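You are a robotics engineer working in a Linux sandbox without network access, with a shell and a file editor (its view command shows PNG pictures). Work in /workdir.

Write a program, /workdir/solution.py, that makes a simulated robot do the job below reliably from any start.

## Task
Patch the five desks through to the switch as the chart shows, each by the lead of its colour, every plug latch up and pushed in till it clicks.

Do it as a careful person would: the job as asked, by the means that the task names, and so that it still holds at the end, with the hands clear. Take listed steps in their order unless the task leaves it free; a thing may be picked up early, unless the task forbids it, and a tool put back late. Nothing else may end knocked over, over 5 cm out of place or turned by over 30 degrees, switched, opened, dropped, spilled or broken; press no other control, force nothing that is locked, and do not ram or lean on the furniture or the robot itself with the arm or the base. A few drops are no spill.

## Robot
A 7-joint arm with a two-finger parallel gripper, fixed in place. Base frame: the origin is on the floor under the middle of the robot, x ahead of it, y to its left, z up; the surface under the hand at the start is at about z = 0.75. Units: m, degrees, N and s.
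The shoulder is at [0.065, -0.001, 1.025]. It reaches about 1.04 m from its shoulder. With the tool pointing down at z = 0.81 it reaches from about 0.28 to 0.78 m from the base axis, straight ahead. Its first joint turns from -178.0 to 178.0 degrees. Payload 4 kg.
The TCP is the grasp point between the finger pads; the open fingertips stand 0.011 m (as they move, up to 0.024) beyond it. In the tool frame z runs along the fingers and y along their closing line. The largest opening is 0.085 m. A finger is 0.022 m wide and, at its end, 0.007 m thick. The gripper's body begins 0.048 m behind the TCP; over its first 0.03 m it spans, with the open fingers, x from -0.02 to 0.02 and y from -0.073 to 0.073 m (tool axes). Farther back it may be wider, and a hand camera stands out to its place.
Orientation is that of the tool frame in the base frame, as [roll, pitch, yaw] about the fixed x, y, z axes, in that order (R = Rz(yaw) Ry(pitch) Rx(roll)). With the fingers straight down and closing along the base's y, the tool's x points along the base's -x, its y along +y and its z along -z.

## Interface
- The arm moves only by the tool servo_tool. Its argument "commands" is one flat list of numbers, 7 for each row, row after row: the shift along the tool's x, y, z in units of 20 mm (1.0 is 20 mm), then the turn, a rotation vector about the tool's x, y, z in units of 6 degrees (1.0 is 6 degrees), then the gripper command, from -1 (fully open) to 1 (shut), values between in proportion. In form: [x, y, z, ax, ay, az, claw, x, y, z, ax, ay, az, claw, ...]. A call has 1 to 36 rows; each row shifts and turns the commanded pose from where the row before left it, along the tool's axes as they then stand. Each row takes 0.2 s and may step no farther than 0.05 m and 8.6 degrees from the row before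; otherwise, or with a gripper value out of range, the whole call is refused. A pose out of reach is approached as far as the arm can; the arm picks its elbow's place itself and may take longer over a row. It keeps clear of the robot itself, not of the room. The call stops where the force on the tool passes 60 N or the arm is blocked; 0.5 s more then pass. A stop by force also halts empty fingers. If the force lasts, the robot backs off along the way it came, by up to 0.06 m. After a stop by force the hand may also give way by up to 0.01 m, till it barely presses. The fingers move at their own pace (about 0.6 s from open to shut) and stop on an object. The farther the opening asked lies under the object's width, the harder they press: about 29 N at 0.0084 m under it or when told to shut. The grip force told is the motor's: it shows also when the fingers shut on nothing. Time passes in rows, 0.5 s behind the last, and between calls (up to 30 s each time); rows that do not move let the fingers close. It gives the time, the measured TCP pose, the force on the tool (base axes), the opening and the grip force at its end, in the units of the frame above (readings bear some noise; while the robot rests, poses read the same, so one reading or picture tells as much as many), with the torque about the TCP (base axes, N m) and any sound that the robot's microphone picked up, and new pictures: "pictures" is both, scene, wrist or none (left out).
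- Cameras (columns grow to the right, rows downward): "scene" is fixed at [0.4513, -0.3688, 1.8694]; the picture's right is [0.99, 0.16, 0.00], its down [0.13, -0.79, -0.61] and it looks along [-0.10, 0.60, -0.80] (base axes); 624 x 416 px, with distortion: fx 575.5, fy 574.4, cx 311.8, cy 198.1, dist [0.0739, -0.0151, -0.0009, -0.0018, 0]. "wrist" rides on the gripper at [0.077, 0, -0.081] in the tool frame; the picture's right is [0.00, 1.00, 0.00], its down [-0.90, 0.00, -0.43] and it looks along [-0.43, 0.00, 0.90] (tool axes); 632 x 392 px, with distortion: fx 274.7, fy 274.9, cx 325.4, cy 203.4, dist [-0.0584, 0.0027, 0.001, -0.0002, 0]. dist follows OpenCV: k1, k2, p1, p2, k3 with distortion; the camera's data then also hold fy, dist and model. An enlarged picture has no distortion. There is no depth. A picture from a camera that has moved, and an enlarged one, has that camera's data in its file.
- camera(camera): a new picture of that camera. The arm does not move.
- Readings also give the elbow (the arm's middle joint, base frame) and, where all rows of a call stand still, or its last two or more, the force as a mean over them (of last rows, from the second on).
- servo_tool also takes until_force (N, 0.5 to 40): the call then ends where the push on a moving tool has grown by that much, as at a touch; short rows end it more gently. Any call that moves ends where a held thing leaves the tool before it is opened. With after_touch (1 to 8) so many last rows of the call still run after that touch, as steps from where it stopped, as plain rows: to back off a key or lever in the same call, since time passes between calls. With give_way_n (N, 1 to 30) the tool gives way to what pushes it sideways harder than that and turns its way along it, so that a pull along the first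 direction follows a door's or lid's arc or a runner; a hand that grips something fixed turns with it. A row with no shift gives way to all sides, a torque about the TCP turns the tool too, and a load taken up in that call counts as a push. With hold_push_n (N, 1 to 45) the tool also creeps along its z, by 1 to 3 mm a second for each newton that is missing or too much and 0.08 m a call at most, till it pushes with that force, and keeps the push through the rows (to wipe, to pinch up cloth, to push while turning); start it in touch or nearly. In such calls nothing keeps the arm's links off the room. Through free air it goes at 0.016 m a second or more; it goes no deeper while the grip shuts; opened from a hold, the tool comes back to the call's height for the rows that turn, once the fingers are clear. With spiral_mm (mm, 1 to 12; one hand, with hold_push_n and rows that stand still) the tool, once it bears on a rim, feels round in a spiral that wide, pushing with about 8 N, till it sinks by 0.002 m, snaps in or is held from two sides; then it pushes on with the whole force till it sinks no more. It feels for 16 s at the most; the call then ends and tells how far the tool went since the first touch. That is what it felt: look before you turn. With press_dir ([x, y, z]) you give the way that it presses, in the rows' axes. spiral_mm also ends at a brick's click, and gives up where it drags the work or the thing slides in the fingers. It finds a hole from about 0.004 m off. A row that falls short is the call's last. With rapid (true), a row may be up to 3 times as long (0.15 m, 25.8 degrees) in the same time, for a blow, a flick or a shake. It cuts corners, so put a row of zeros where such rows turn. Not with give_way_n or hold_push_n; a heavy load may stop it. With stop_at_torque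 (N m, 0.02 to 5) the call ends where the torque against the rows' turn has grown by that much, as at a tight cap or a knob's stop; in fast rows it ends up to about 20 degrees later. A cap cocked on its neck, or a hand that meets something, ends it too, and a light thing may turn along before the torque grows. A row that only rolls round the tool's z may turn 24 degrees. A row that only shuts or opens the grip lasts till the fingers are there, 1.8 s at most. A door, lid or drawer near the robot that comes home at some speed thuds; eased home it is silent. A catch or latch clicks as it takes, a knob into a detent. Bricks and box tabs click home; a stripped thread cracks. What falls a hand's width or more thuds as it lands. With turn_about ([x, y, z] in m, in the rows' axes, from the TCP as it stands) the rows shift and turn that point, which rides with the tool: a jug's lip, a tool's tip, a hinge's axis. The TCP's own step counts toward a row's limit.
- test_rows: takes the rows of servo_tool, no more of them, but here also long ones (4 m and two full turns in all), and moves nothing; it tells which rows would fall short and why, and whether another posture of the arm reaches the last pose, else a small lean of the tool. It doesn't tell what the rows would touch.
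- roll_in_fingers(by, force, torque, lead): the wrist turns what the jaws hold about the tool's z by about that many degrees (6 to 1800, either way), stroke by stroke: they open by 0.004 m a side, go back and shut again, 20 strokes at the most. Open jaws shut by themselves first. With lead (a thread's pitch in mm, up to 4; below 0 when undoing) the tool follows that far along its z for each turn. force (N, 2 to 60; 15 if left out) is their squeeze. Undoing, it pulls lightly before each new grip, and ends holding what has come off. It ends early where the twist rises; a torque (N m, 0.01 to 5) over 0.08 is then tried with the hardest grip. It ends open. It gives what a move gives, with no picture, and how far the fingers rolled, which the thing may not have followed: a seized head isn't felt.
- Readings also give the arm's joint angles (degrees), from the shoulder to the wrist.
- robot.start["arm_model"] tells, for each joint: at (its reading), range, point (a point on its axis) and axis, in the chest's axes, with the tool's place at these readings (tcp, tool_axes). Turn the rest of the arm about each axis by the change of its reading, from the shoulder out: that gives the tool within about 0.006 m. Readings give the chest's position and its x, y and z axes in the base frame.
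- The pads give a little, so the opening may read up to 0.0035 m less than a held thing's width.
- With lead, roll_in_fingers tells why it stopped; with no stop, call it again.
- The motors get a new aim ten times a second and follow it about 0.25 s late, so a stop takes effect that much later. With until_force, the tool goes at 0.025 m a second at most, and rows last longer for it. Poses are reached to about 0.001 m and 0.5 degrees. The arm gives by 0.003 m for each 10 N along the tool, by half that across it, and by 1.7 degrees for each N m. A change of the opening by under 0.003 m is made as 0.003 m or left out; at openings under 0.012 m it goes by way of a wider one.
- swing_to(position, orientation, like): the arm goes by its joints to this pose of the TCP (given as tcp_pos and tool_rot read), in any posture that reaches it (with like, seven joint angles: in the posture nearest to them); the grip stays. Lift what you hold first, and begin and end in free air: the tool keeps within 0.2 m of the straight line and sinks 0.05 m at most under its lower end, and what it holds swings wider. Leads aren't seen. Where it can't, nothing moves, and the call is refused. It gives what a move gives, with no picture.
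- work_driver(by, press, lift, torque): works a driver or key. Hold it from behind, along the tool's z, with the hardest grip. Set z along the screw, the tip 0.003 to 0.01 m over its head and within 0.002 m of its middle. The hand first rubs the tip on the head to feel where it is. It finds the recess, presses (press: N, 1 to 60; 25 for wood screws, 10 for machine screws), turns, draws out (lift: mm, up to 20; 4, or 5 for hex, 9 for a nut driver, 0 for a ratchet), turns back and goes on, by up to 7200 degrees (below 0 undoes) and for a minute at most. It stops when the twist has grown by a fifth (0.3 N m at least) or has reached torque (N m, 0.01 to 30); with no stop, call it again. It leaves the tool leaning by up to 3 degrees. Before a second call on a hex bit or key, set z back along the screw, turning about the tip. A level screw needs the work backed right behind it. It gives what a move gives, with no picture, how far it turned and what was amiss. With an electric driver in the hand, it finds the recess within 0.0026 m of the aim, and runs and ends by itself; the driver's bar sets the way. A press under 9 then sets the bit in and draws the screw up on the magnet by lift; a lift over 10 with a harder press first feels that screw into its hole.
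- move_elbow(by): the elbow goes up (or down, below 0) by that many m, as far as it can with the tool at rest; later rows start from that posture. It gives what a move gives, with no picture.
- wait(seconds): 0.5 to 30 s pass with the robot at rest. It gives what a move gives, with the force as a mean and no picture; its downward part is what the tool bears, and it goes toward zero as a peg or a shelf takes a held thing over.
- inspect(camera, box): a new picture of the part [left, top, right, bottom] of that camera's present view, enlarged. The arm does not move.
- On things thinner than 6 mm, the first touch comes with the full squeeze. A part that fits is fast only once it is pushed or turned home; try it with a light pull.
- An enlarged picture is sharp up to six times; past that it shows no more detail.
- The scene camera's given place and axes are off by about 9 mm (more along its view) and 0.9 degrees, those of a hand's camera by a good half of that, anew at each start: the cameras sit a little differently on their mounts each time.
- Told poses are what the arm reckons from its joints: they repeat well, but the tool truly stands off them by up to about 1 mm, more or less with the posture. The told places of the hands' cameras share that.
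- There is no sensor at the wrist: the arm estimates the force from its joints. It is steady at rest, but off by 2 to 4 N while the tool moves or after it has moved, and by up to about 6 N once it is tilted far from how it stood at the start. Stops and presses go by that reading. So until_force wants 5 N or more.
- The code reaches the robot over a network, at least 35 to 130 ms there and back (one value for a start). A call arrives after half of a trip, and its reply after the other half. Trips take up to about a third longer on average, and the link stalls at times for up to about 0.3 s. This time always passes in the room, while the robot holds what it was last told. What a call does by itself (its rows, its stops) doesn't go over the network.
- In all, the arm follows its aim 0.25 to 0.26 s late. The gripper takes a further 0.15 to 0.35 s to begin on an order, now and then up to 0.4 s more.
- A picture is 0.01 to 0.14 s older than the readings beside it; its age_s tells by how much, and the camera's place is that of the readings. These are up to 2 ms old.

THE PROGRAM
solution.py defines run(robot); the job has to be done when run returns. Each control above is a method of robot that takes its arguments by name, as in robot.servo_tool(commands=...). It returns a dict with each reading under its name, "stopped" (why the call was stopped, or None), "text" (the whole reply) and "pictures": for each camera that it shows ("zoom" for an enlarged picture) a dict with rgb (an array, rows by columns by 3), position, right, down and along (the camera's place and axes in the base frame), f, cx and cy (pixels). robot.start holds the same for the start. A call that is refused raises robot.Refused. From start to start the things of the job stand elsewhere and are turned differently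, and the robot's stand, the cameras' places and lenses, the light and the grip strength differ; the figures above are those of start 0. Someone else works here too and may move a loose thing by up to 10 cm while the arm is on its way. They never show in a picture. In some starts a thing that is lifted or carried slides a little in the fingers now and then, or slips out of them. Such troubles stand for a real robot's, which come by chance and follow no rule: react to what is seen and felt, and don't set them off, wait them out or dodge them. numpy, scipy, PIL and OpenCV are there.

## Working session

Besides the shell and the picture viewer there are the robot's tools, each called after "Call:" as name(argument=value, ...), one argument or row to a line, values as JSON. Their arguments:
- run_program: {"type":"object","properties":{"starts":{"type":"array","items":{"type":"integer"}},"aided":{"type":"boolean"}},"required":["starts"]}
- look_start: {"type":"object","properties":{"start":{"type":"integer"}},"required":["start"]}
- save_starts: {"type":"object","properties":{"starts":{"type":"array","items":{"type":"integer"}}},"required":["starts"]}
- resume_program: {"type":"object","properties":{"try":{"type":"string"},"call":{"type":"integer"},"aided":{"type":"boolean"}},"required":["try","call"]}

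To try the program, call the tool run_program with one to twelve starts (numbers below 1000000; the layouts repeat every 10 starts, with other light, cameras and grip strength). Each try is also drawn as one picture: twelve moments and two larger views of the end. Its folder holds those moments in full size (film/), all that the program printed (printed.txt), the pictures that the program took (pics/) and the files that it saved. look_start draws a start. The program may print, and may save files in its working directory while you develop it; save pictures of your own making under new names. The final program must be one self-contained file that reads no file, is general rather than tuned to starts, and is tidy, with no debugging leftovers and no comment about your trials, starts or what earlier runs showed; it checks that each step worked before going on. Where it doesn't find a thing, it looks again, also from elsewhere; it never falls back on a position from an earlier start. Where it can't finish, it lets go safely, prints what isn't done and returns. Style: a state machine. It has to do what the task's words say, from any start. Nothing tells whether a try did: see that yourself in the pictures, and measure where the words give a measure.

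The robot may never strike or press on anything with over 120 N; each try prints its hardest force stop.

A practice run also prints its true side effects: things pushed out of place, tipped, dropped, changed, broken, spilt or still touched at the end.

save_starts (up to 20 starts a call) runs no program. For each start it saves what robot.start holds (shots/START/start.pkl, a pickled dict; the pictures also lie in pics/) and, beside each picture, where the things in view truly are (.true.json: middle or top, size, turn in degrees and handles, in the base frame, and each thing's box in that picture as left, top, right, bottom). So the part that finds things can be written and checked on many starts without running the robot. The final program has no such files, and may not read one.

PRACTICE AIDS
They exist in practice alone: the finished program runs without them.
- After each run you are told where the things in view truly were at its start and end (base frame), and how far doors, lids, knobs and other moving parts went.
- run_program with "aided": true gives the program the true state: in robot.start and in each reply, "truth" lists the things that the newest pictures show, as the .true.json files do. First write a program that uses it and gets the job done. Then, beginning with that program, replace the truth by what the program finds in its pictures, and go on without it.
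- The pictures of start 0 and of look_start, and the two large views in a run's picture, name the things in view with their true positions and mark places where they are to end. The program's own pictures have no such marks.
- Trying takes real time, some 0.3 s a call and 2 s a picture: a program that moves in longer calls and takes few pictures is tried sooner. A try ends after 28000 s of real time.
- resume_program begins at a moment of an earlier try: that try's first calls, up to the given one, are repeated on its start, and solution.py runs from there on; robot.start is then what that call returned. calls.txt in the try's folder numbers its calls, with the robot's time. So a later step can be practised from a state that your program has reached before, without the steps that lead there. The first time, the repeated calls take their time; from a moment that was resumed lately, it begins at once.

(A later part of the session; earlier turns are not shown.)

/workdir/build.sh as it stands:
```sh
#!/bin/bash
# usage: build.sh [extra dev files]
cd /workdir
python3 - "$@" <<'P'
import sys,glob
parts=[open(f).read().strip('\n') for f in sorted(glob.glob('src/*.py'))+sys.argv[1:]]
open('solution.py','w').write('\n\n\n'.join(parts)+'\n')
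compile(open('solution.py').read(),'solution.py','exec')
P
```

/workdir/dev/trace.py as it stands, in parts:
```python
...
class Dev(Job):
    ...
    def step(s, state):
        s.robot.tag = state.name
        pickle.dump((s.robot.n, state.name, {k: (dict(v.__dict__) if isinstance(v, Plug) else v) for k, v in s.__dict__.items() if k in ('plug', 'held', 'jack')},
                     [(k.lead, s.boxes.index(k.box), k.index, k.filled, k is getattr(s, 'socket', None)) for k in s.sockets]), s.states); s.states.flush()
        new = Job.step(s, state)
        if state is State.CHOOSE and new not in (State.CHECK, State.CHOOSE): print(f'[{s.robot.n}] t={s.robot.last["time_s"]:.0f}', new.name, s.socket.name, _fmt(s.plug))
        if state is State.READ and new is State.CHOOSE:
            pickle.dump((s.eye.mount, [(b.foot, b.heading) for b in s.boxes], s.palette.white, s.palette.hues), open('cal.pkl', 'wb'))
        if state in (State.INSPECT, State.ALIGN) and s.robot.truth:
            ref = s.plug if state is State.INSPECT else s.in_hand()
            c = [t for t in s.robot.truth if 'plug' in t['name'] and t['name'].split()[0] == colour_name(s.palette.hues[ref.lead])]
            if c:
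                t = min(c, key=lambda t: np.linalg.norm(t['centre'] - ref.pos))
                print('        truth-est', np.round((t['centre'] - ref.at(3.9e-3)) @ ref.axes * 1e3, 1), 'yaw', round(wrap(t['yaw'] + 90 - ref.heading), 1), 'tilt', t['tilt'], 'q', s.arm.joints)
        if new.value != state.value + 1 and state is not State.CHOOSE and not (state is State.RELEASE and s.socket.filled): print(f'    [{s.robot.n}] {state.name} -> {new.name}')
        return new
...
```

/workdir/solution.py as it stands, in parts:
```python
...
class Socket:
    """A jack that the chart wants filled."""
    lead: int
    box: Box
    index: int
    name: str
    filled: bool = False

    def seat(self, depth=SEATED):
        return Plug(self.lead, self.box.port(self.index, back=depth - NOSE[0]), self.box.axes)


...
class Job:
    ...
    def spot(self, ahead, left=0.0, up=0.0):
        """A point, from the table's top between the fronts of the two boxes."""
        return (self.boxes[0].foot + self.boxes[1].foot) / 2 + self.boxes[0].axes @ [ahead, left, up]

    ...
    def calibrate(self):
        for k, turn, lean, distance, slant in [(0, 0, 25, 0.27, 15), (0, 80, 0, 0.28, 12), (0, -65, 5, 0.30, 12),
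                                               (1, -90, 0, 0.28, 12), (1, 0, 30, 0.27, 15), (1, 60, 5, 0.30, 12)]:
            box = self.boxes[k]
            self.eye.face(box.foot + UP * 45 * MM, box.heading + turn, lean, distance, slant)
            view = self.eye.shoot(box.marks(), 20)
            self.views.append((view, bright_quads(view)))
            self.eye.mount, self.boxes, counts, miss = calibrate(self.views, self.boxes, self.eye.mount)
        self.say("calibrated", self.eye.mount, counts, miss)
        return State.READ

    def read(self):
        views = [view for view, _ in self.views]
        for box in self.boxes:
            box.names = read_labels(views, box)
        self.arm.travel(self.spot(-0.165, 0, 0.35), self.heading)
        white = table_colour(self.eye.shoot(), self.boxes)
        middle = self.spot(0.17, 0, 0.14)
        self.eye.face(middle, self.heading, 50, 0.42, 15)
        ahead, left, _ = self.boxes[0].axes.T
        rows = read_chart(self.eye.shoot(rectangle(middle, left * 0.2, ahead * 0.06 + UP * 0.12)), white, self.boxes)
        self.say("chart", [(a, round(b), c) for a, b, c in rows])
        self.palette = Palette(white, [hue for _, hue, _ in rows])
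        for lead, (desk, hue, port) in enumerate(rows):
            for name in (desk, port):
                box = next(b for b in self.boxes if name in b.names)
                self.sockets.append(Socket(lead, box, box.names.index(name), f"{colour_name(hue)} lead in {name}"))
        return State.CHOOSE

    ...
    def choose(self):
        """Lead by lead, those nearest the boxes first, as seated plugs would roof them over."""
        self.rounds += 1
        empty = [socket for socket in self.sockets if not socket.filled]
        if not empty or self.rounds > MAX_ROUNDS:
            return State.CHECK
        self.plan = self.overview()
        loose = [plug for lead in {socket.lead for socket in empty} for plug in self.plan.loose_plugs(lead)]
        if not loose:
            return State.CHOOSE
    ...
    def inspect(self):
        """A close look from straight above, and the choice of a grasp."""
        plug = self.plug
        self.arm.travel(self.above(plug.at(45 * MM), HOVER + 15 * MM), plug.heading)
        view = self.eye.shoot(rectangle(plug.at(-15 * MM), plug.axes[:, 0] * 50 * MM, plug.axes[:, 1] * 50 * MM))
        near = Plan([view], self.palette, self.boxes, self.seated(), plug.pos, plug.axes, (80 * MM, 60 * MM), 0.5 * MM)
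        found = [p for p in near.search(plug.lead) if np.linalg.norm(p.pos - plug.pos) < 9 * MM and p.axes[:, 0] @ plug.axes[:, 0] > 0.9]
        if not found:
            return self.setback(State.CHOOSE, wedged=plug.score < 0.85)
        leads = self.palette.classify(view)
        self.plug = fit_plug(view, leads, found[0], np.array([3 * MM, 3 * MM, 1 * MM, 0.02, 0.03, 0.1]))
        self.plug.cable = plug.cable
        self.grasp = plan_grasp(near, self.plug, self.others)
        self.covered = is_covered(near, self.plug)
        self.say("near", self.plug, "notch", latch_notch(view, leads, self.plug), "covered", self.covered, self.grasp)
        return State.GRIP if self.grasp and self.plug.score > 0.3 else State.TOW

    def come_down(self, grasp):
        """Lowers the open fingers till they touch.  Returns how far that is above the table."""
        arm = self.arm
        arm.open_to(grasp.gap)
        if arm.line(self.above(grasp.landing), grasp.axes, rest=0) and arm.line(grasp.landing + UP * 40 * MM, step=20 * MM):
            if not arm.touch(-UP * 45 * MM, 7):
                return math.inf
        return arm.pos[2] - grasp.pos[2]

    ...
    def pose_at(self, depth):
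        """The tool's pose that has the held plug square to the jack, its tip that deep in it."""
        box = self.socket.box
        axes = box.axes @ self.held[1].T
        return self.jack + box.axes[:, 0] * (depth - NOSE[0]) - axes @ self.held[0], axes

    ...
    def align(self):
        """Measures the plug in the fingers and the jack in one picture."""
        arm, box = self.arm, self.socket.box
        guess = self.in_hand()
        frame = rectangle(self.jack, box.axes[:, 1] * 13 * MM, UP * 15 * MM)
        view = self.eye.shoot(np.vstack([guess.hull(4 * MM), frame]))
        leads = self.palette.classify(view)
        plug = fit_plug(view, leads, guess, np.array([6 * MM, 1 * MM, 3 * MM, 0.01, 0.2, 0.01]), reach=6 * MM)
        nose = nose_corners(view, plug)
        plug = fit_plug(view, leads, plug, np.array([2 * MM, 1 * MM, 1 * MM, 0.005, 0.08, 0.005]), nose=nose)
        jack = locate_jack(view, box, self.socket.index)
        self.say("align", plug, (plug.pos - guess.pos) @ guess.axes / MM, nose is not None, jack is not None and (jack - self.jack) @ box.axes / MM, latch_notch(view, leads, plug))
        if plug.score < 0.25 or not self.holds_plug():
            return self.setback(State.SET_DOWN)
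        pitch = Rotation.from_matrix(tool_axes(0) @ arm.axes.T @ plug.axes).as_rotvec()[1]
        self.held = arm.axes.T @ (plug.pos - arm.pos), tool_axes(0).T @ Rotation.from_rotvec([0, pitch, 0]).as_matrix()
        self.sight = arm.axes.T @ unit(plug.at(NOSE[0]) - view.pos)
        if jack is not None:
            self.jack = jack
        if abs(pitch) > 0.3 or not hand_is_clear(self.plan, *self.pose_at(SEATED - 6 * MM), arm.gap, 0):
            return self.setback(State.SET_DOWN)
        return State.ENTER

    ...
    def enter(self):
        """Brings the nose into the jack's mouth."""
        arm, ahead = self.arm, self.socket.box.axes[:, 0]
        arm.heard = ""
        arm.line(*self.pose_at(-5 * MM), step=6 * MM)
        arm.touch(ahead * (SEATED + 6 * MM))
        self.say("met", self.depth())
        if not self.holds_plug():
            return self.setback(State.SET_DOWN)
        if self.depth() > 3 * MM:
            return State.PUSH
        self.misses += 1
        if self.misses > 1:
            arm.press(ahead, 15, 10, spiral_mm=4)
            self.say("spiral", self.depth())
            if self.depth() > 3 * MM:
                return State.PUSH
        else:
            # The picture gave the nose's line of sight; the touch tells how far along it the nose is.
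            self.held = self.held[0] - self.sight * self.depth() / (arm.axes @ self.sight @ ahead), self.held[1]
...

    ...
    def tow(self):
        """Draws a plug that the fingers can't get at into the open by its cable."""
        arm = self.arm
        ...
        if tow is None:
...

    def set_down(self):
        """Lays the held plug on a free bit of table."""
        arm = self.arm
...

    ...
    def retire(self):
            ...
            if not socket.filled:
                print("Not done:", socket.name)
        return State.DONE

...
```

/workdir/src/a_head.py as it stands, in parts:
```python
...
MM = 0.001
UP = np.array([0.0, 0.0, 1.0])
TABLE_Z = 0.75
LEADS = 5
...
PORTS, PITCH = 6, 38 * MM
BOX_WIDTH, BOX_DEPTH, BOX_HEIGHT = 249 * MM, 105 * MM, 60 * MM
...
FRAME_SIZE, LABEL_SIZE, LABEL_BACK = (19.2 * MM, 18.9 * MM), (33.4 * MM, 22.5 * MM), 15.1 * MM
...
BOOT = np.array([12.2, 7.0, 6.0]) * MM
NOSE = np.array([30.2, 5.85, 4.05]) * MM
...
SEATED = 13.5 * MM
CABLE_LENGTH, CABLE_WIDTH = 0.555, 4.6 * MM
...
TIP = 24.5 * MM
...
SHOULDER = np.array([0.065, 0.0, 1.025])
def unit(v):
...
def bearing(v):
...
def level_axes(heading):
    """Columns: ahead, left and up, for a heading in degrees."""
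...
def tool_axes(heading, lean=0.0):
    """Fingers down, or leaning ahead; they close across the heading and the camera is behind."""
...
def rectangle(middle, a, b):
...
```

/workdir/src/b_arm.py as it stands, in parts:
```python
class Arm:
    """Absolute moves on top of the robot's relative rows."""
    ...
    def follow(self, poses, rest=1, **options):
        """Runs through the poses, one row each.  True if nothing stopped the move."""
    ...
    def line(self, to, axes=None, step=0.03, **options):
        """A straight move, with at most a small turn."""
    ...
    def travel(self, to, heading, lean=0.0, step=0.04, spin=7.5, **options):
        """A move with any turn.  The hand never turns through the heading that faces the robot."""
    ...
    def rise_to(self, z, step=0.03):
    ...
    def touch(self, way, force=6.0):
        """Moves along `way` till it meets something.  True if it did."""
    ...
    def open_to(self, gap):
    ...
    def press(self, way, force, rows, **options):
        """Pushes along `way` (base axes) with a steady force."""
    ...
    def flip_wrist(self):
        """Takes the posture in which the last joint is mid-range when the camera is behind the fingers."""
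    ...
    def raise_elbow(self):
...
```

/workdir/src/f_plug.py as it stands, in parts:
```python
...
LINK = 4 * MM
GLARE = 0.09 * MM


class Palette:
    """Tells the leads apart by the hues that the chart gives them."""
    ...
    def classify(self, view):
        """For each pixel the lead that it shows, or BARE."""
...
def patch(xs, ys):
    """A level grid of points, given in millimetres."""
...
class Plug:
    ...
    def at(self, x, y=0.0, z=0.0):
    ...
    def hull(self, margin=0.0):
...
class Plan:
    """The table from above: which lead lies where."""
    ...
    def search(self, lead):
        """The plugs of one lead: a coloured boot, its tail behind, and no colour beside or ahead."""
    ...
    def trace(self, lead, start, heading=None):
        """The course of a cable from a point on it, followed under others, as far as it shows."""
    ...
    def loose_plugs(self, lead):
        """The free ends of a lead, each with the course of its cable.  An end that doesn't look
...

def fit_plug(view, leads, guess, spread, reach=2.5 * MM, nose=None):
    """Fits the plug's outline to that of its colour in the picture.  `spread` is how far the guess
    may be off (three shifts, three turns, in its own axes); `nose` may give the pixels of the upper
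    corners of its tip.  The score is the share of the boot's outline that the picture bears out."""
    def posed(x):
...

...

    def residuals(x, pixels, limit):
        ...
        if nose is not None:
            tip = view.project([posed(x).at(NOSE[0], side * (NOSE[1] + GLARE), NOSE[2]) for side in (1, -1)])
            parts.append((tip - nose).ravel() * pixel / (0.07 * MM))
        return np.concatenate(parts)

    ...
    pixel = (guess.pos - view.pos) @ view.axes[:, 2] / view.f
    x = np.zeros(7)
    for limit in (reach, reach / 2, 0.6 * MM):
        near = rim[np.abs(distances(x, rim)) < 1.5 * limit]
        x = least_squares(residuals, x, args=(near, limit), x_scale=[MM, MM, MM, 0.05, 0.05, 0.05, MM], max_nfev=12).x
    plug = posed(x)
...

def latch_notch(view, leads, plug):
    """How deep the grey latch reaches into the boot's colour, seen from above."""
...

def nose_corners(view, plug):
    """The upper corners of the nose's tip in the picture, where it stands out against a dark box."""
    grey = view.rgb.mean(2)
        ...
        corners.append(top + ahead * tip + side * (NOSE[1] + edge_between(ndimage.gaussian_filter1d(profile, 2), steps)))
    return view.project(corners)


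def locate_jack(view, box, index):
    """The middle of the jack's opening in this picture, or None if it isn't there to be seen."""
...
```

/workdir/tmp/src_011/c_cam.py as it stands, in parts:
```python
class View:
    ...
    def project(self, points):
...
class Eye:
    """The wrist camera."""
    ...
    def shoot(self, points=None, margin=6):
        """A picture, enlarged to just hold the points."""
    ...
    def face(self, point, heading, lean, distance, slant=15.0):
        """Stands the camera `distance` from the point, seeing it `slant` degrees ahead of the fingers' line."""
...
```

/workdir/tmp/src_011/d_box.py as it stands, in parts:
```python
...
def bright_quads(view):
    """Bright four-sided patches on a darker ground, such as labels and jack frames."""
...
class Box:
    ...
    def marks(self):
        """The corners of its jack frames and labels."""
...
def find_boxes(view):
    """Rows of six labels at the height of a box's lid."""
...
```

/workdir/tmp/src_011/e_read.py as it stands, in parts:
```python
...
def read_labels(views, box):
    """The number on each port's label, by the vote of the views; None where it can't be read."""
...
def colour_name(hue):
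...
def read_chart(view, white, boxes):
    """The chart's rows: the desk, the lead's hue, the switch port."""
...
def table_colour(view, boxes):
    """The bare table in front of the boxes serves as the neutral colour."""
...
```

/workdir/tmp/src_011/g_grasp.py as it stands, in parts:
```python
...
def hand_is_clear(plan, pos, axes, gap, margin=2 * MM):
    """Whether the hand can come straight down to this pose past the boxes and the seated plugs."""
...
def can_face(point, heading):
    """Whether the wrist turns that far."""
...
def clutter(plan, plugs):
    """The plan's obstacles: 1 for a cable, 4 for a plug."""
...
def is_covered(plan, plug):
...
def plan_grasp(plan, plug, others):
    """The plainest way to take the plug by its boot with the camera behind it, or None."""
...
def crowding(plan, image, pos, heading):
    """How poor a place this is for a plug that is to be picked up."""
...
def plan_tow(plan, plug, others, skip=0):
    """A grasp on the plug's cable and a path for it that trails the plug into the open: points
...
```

```bash
cd /workdir && python3 - <<'P'
def sub(f,a,b,n=1):
    s=open(f).read(); assert s.count(a)>=1,(f,a); open(f,'w').write(s.replace(a,b) if n==0 else s.replace(a,b,n))
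sub('src/f_plug.py','''may be off (three shifts, three turns, in its own axes); `nose` may give the pixels of the upper
    corners of its tip.  The score''','''may be off (three shifts, three turns, in its own axes); `nose` may give the pixel of the middle
    of its tip's upper edge.  The score''')
sub('src/f_plug.py','''            tip = view.project([posed(x).at(NOSE[0], side * (NOSE[1] + GLARE), NOSE[2]) for side in (1, -1)])
            parts.append((tip - nose).ravel() * pixel / (0.07 * MM))
''','''            parts.append((view.project(posed(x).at(NOSE[0], 0, NOSE[2])) - nose) * pixel / (0.07 * MM))
''')
sub('src/f_plug.py','GLARE = 0.09 * MM\n','')
sub('src/f_plug.py','''def nose_corners(view, plug):
    """The upper corners of the nose's tip in the picture, where it stands out against a dark box."""''','''def nose_tip(view, plug):
    """The middle of the tip's upper edge in the picture, where it stands out against a dark box."""''')
sub('src/f_plug.py','    return view.project(corners)\n','    return view.project(np.mean(corners, 0))\n')
P
cat > src/h_job.py <<'E'
class State(Enum):
    SURVEY = auto()
    CALIBRATE = auto()
    READ = auto()
    CHOOSE = auto()
    INSPECT = auto()
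    GRIP = auto()
    CARRY = auto()
    ALIGN = auto()
    ENTER = auto()
    PUSH = auto()
    RELEASE = auto()
    TOW = auto()
    REGRIP = auto()
    SET_DOWN = auto()
    CHECK = auto()
    RETIRE = auto()
    DONE = auto()


@dataclass(eq=False)
class Socket:
    """A jack that the chart wants filled."""
    lead: int
    box: Box
    index: int
    name: str
    filled: bool = False
    clicked: bool = False
    pushes: int = 0

    def seat(self, depth=SEATED):
        return Plug(self.lead, self.box.port(self.index, back=depth - NOSE[0]), self.box.axes)

    def vacate(self):
        self.filled, self.clicked, self.pushes = False, False, 0


HOVER, STANDOFF, OPEN = 100 * MM, 19 * MM, 22 * MM
MAX_SURVEYS, MAX_ROUNDS, MAX_PUSHES = 3, 32, 3


class Job:
    def __init__(self, robot):
        self.robot = robot
        self.arm = Arm(robot)
        self.eye = Eye(robot, self.arm)
        self.boxes, self.views, self.sockets = [], [], []
        self.surveys, self.rounds = 0, 0
        self.rank, self.snags = {}, []

    def run(self):
        state = State.SURVEY
        while state is not State.DONE:
            state = self.step(state)

    def step(self, state):
        return getattr(self, state.name.lower())()

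    @property
    def table(self):
        return self.boxes[0].foot[2]

    @property
    def heading(self):
        return self.boxes[0].heading

    def spot(self, ahead, left=0.0, up=0.0):
        """A point, from the table's top between the fronts of the two boxes."""
        return (self.boxes[0].foot + self.boxes[1].foot) / 2 + self.boxes[0].axes @ [ahead, left, up]

    def above(self, point, height=HOVER):
        return np.append(point[:2], self.table + height)

    def seated(self):
        return [socket.seat() for socket in self.sockets if socket.filled]

    def survey(self):
        """Sweeps the table for the two boxes; each further sweep looks from elsewhere."""
        self.surveys += 1
        if self.surveys > MAX_SURVEYS:
            return State.RETIRE
        self.arm.open_to(OPEN)
        if self.arm.joints[5] > 0:
            self.arm.flip_wrist()
        self.boxes, self.views = [], []
        start = bearing(self.arm.pos - SHOULDER)
        reach, lean, distance = ((0.6, 15, 0.38), (0.7, 25, 0.42), (0.5, 5, 0.4))[self.surveys - 1]
        for azimuth in sorted(range(-35 - 10 * self.surveys, 96 + 10 * self.surveys, 30), key=lambda a: abs(a - start)):
            self.eye.face(SHOULDER * [1, 1, 0] + level_axes(azimuth) @ [reach, 0, TABLE_Z + BOX_HEIGHT], azimuth, lean, distance)
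            for box in find_boxes(self.eye.shoot()):
                if all(np.linalg.norm(box.foot - other.foot) > 0.1 for other in self.boxes):
                    self.boxes.append(box)
            if len(self.boxes) == 2:
                self.boxes.sort(key=lambda box: -bearing(box.foot))
                return State.CALIBRATE
        return State.SURVEY

    def calibrate(self):
        for k, turn, lean, distance, slant in [(0, 0, 25, 0.27, 15), (0, 80, 0, 0.28, 12), (0, -65, 5, 0.30, 12),
                                               (1, -90, 0, 0.28, 12), (1, 0, 30, 0.27, 15), (1, 60, 5, 0.30, 12)]:
            box = self.boxes[k]
            self.eye.face(box.foot + UP * 45 * MM, box.heading + turn + 5 * (self.surveys - 1), lean, distance, slant)
            view = self.eye.shoot(box.marks(), 20)
            self.views.append((view, bright_quads(view)))
            self.eye.mount, self.boxes, counts, miss = calibrate(self.views, self.boxes, self.eye.mount)
        self.say("calibrated", counts, miss)
        return State.READ if min(counts) >= 2 * PORTS and miss < 0.6 else State.SURVEY

    def read(self):
        """Reads the labels and the chart, from one place after another, till they agree."""
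        views = [view for view, _ in self.views]
        self.arm.travel(self.spot(-0.165, 0, 0.35), self.heading)
        white = table_colour(self.eye.shoot(), self.boxes)
        ahead, left, _ = self.boxes[0].axes.T
        for side, lean, distance in ((0, 50, 0.42), (0.06, 40, 0.38), (-0.06, 45, 0.4), (0, 35, 0.48)):
            for box in self.boxes:
                box.names = read_labels(views, box)
            middle = self.spot(0.17, side, 0.14)
            self.eye.face(middle, self.heading, lean, distance)
            rows = read_chart(self.eye.shoot(rectangle(middle, left * 0.2, ahead * 0.06 + UP * 0.12)), white, self.boxes)
            self.say("chart", [(a, round(b), c) for a, b, c in rows])
            self.sockets = self.sockets_for(rows)
            if self.sockets:
                self.palette = Palette(white, [hue for _, hue, _ in rows])
                return State.CHOOSE
            for box in self.boxes:
                self.eye.face(box.port(2.5, BOX_HEIGHT, LABEL_BACK), box.heading, lean / 3, 0.28)
                views.append(self.eye.shoot(box.marks(), 20))
        return State.SURVEY

    def sockets_for(self, rows):
        """The jacks that the chart's rows name; none unless each row joins one box to the other."""
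        names = [name for desk, _, port in rows for name in (desk, port)]
        if len(rows) != LEADS or None in names or len(set(names)) < len(names):
            return []
        for boxes in (self.boxes, self.boxes[::-1]):
            if all(box.names.count(name) == 1 for box, name in zip(boxes * LEADS, names)):
                return [Socket(lead, box, box.names.index(name), f"{colour_name(hue)} lead in {name}")
                        for lead, (desk, hue, port) in enumerate(rows) for box, name in zip(boxes, (desk, port))]
        return []

    def overview(self):
        self.arm.rise_to(self.table + 0.13)
        self.arm.travel(self.spot(-0.165, 0, 0.35), self.heading)
        if abs(self.arm.joints[2]) > 70:
            self.arm.raise_elbow()
        ahead, left, _ = self.boxes[0].axes.T
        views = [self.eye.shoot(rectangle(self.spot(-0.15, side * 0.12), left * 0.14, ahead * 0.16)) for side in (1, -1)]
        views.append(self.eye.shoot())
        return Plan(views, self.palette, self.boxes, self.seated(), self.spot(-0.15), self.boxes[0].axes, (0.24, 0.5), MM)

    def failures(self, plug):
        """How often the plug has been tried in vain where it lies now."""
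        return sum(old.lead == plug.lead and np.linalg.norm(old.pos - plug.pos) < 15 * MM for old in self.snags)

    def snag(self, state):
        self.snags.append(self.plug)
        return state

    def choose(self):
        """Lead by lead, those nearest the boxes first, as seated plugs would roof them over."""
        self.rounds += 1
        empty = [socket for socket in self.sockets if not socket.filled]
        if not empty or self.rounds > MAX_ROUNDS:
            return State.CHECK
        self.plan = self.overview()
        loose = [plug for lead in {socket.lead for socket in empty} for plug in self.plan.loose_plugs(lead)]
        if not loose:
            return State.CHOOSE
        for plug in loose:
            room = min(box.distance(plug.pos) for box in self.boxes)
            self.rank[plug.lead] = min(room, self.rank.get(plug.lead, math.inf))
        lead = min(loose, key=lambda p: (self.failures(p) // 4, -sum(q.lead == p.lead for q in self.plan.seated),
                                         self.rank[p.lead])).lead
        plugs = [plug for plug in loose if plug.lead == lead]
        sockets = sorted((socket for socket in empty if socket.lead == lead), key=lambda s: -bearing(s.box.foot))
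        # The left plug of a pair goes to the left box, so that the lead isn't crossed; the jack
        # that is nearer to the cable comes first, as that leaves the other plug where it lies.
        across = sum(plug.axes[:, 1] for plug in plugs)
        pairs = zip(sorted(plugs, key=lambda p: -p.pos @ across), sockets) if len(plugs) == 2 else product(plugs, sockets)
        self.plug, self.socket = min(pairs, key=lambda pair: (
            self.failures(pair[0]) // 4, np.linalg.norm(pair[0].cable.mean(0) - pair[1].seat().pos)))
        self.others = [plug for plug in loose if plug is not self.plug]
        if self.failures(self.plug) % 2 or not can_face(self.plug.pos, self.plug.heading):
            return State.TOW
        return State.INSPECT

    def inspect(self):
        """A close look from straight above, and the choice of a grasp."""
        plug = self.plug
        self.arm.travel(self.above(plug.at(45 * MM), HOVER + 15 * MM), plug.heading)
        view = self.eye.shoot(rectangle(plug.at(-15 * MM), plug.axes[:, 0] * 50 * MM, plug.axes[:, 1] * 50 * MM))
        near = Plan([view], self.palette, self.boxes, self.seated(), plug.pos, plug.axes, (80 * MM, 60 * MM), 0.5 * MM)
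        doubt, likeness = (10 * MM, 0.9) if plug.score else (25 * MM, 0.7)
        found = [p for p in near.search(plug.lead)
                 if np.linalg.norm(p.pos - plug.pos) < doubt and p.axes[:, 0] @ plug.axes[:, 0] > likeness]
        if not found:
            return self.snag(State.CHOOSE if plug.score else State.TOW)
        leads = self.palette.classify(view)
        self.plug = fit_plug(view, leads, found[0], np.array([3 * MM, 3 * MM, 1 * MM, 0.02, 0.03, 0.1]))
        self.plug.cable = plug.cable
        self.grasp = plan_grasp(near, self.plug, self.others)
        self.covered = is_covered(near, self.plug)
        self.say("near", self.plug, "notch", latch_notch(view, leads, self.plug), "covered", self.covered, self.grasp)
        return State.GRIP if self.grasp and self.plug.score > 0.3 else self.snag(State.TOW)

    def come_down(self, grasp):
        """Lowers the open fingers till they touch.  Returns how far that is above the table."""
        arm = self.arm
        arm.open_to(grasp.gap)
        if arm.line(self.above(grasp.landing), grasp.axes, rest=0) and arm.line(grasp.landing + UP * 40 * MM, step=20 * MM):
            arm.touch(-UP * 52 * MM, 7)
        return arm.pos[2] - grasp.pos[2]

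    def grip(self):
        arm, plug, grasp = self.arm, self.plug, self.grasp
        height = self.come_down(grasp)
        self.say("touched", height)
        if height > 6.5 * MM:
            return self.snag(State.CHOOSE)
        arm.line(grasp.pos + UP * (height + 0.8 * MM), step=6 * MM, until_force=10)
        arm.open_to(0)
        if arm.gap > 2 * BOOT[1] + 2 * MM and height < 3 * MM:
            # A cable lies beside the boot: grip above it.
            arm.open_to(grasp.gap)
            arm.line(arm.aim + UP * 4.7 * MM)
            arm.open_to(0)
        self.say("shut", arm.gap, (arm.pos - grasp.pos) @ plug.axes)
        if abs(arm.gap - 2 * BOOT[1]) > 1.2 * MM:
            arm.open_to(grasp.gap)
            return self.snag(State.CHOOSE)
        roll = abs(arm.axes[2, 1])
        local = arm.axes.T @ (self.above(plug.pos, BOOT[2] + roll * 5 * MM) - arm.pos)
        self.held = local * [1, 0, 1], tool_axes(0).T
        if self.covered or grasp.run_up:
            back = arm.aim - plug.axes[:, 0] * 45 * MM + UP * 6 * MM
            if hand_is_clear(self.plan, back, arm.aim_axes, arm.gap):
                arm.line(back, step=10 * MM, rest=0)
        return State.CARRY

    def in_hand(self):
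        return Plug(self.plug.lead, self.arm.pos + self.arm.axes @ self.held[0], self.arm.axes @ self.held[1])

    def holds_plug(self):
        return abs(self.arm.gap - 2 * BOOT[1]) < 3 * MM

    def pose_at(self, depth):
        """The tool's pose that has the held plug square to the jack, its tip that deep in it."""
        box = self.socket.box
        axes = box.axes @ self.held[1].T
        return self.jack + box.axes[:, 0] * (depth - NOSE[0]) - axes @ self.held[0], axes

    def depth(self):
        return (self.in_hand().at(NOSE[0]) - self.jack) @ self.socket.box.axes[:, 0]

    def carry(self):
        arm, box = self.arm, self.socket.box
        self.jack, self.misses = box.port(self.socket.index), 0
        pos, axes = self.pose_at(-STANDOFF)
        if (arm.rise_to(self.table + HOVER, step=0.015) and arm.travel(self.above(pos), box.heading, step=0.02, spin=6)
                and arm.line(pos, axes, step=0.015, rest=2)):
            self.say("carried", arm.force @ box.axes, arm.gap)
            return State.ALIGN
        return State.SET_DOWN

    def align(self):
        """Measures the plug in the fingers and the jack in one picture."""
        arm, box = self.arm, self.socket.box
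        guess = self.in_hand()
        frame = rectangle(self.jack, box.axes[:, 1] * 13 * MM, UP * 15 * MM)
        view = self.eye.shoot(np.vstack([guess.hull(4 * MM), frame]))
        leads = self.palette.classify(view)
        spread = np.array([0.8 * MM, 1 * MM, 2 * MM, 0.005, 0.1, 0.005])
        rough = fit_plug(view, leads, guess, 2 * spread, reach=6 * MM)
        nose = nose_tip(view, rough)
        plug = fit_plug(view, leads, guess, spread, nose=nose, start=rough)
        jack = locate_jack(view, box, self.socket.index)
        self.say("align", plug, (plug.pos - guess.pos) @ guess.axes / MM, nose is not None, jack is not None and (jack - self.jack) @ box.axes / MM, latch_notch(view, leads, plug))
        if plug.score < 0.25 or not self.holds_plug():
            return State.SET_DOWN
        pitch = Rotation.from_matrix(tool_axes(0) @ arm.axes.T @ plug.axes).as_rotvec()[1]
        self.held = arm.axes.T @ (plug.pos - arm.pos), tool_axes(0).T @ Rotation.from_rotvec([0, pitch, 0]).as_matrix()
        self.sight = arm.axes.T @ unit(plug.at(NOSE[0]) - view.pos)
        if jack is not None:
            self.jack = jack
        if abs(pitch) > 0.3 or not hand_is_clear(self.plan, *self.pose_at(SEATED - 4 * MM), arm.gap, 0):
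            return State.SET_DOWN
        return State.ENTER

    def enter(self):
        """Brings the nose into the jack's mouth."""
        arm, ahead = self.arm, self.socket.box.axes[:, 0]
        arm.heard = ""
        arm.line(*self.pose_at(-5 * MM), step=6 * MM)
        arm.touch(ahead * (SEATED + 8 * MM))
        self.say("met", self.depth())
        if self.holds_plug():
            if self.depth() > 3 * MM:
                return State.PUSH
            self.misses += 1
            if self.misses > 1:
                arm.press(ahead, 15, 10, spiral_mm=4)
                self.say("spiral", self.depth())
                if self.depth() > 3 * MM:
                    return State.PUSH
            elif self.depth() > -10 * MM:
                # The picture gave the nose's line of sight; the touch tells how far along it the nose is.
                self.held = self.held[0] - self.sight * self.depth() / (arm.axes @ self.sight @ ahead), self.held[1]
                arm.line(arm.aim - ahead * 5 * MM, rest=0)
                return State.ENTER
        arm.line(*self.pose_at(-STANDOFF), step=8 * MM, rest=2)
        return State.ALIGN if self.misses < 4 and self.holds_plug() else State.SET_DOWN

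    def push(self):
        """Presses harder and harder till the latch clicks, then once more to the stop."""
        arm, socket = self.arm, self.socket
        ahead = socket.box.axes[:, 0]
        for force in (17, 24, 31, 38, 45)[:2 if socket.clicked else 4 + (socket.pushes > 0)]:
            arm.press(ahead, force, 9)
            self.say("pressed", force, self.depth(), arm.force @ socket.box.axes, arm.heard)
            if "snap" in arm.heard:
                socket.clicked = True
                arm.press(ahead, force, 5)
                self.say("home", self.depth(), arm.force @ socket.box.axes)
                break
        socket.pushes += 1
        if not socket.clicked and socket.pushes >= MAX_PUSHES:
            socket.vacate()
            arm.line(*self.pose_at(-STANDOFF), step=4 * MM, until_force=25)
            return State.SET_DOWN
        return State.RELEASE

    def look_at_seat(self, socket):
        """The plug in that jack, if one of the right colour is there.  Looks up to three times."""
        seat = socket.seat()
        for side, turn in ((0, 0), (25 * MM, 15), (-25 * MM, -15)):
            self.arm.travel(self.above(seat.at(45 * MM, side), HOVER + 15 * MM), socket.box.heading + turn)
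            view = self.eye.shoot(seat.hull(12 * MM))
            spread = np.array([6 * MM, 1.5 * MM, 0.3 * MM, 0.02, 0.03, 0.05])
            plug = fit_plug(view, self.palette.classify(view), seat, spread, reach=5 * MM)
            self.say("seat", plug, (plug.pos - seat.pos) @ seat.axes / MM)
            if plug.score > 0.35:
                return plug
        return None

    def judge(self, socket):
        """Looks at the jack and notes whether it is done.  True if its plug wants another push."""
        self.socket, self.plug = socket, self.look_at_seat(socket)
        if self.plug is None:
            socket.vacate()
            return False
        short = (socket.seat().pos - self.plug.pos) @ socket.box.axes[:, 0]
        if short > 3 * MM:
            socket.clicked = False
        socket.filled = socket.clicked and (short < 1.5 * MM or socket.pushes > 1) or short < 0.8 * MM and socket.pushes > 1
        return not socket.filled

    def release(self):
        arm, socket = self.arm, self.socket
        arm.open_to(OPEN)
        arm.line(arm.aim - socket.box.axes[:, 0] * 3 * MM + UP * 5 * MM, rest=0)
        arm.line(self.above(arm.aim, HOVER + 15 * MM), tool_axes(socket.box.heading), rest=0)
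        return State.REGRIP if self.judge(socket) else State.CHOOSE

    def regrip(self):
        """Takes hold of a plug that sits in its jack, but not home."""
        arm, socket, plug = self.arm, self.socket, self.plug
        pos = plug.at(-4 * MM) + UP * (TIP - BOOT[2] + 1 * MM)
        arm.travel(self.above(pos), socket.box.heading)
        if arm.line(pos, step=10 * MM, until_force=8):
            arm.open_to(0)
        if self.holds_plug():
            self.held = arm.axes.T @ (plug.pos - arm.pos), tool_axes(0).T
            self.jack, arm.heard = socket.box.port(socket.index), ""
            return State.PUSH
        socket.pushes += 1
        if socket.pushes <= MAX_PUSHES:
            return State.RELEASE
        arm.open_to(OPEN)
        return State.CHOOSE

    def tow(self):
        """Draws a plug that the fingers can't get at into the open by its cable."""
        arm = self.arm
        tow = plan_tow(self.plan, self.plug, self.others, skip=self.failures(self.plug) // 2 * 3)
        self.say("tow", tow and (tow[0].pos, len(tow[1]), tow[1][-1]))
        if tow is None:
            return self.snag(State.CHOOSE)
        grasp, path = tow
        arm.rise_to(self.table + HOVER)
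        arm.travel(self.above(grasp.pos), grasp.heading)
        height = self.come_down(grasp)
        if height < 5.5 * MM:
            arm.line(arm.aim + UP * 0.6 * MM, rest=0)
            arm.open_to(0)
            self.say("touched", height, "shut", arm.gap)
            if 0.4 < arm.gap / CABLE_WIDTH < 1.7:
                lift = UP * 18 * MM
                arm.line(arm.aim + lift, step=10 * MM, rest=0)
                arm.follow([(pos + lift, tool_axes(heading)) for pos, heading in path], until_force=9)
                arm.touch(-1.3 * lift)
            arm.open_to(grasp.gap)
        return self.snag(State.CHOOSE)

    def set_down(self):
        """Lays the held plug on a free bit of table."""
        arm = self.arm
        if arm.gap > 3 * MM:
            image = np.where(self.plan.leads == self.plug.lead, 0, clutter(self.plan, self.others))
            here = self.above(arm.aim, BOOT[2])
            places = [here + shift for shift in patch(range(-140, 1, 14), range(-98, 99, 14)) @ self.boxes[0].axes.T]
            pos, heading = min(product(places, arm.heading + np.array([0, -30, 30])),
                               key=lambda p: crowding(self.plan, image, *p) + np.linalg.norm(p[0] - here) / 0.12)
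            arm.rise_to(self.table + HOVER - 20 * MM)
            arm.travel(self.above(pos, HOVER - 20 * MM), heading, step=0.02, spin=6)
            arm.touch(-UP * (HOVER - 10 * MM - TIP))
        arm.open_to(OPEN)
        return State.CHOOSE

    def check(self):
        """A last look at every plug, as later work may have loosened one."""
        self.arm.rise_to(self.table + HOVER)
        for socket in sorted(self.sockets, key=lambda s: bearing(s.seat().pos)):
            if socket.filled and self.judge(socket) and self.rounds <= MAX_ROUNDS:
                return State.REGRIP
        done = all(socket.filled for socket in self.sockets)
        return State.RETIRE if done or self.rounds > MAX_ROUNDS else State.CHOOSE

    def retire(self):
        if self.sockets:
            self.arm.rise_to(self.table + 0.13)
            self.arm.travel(self.spot(-0.165, 0, 0.35), self.heading)
        else:
            print("Not done: the boxes or the chart could not be made out.")
        for socket in self.sockets:
            if not socket.filled:
                print("Not done:", socket.name)
        return State.DONE

    def say(self, *what):
        pass


def run(robot):
    Job(robot).run()
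E
python3 - <<'P'
def sub(f,a,b,n=1):
    s=open(f).read(); assert s.count(a)>=1,(f,a); open(f,'w').write(s.replace(a,b) if n==0 else s.replace(a,b,n))
f='/workdir/src/f_plug.py'
sub(f,'reach=2.5 * MM, nose=None):','reach=2.5 * MM, nose=None, start=None):')
sub(f,'''    x = np.zeros(7)
''','''    x = np.zeros(7)
    if start is not None:
        x[:6] = *((start.pos - guess.pos) @ guess.axes), *Rotation.from_matrix(guess.axes.T @ start.axes).as_rotvec()
''')
f='/workdir/dev/trace.py'
sub(f,"if new.value != state.value + 1 and state is not State.CHOOSE and not","if new.value != state.value + 1 and state not in (State.CHOOSE, State.TOW) and not")
sub(f,"'tilt', t['tilt'], 'q', s.arm.joints)","'tilt', t['tilt'], 'q', np.round(s.arm.joints).astype(int))")
P
./build.sh dev/hook.py dev/trace.py
```

```text
(no output)
```

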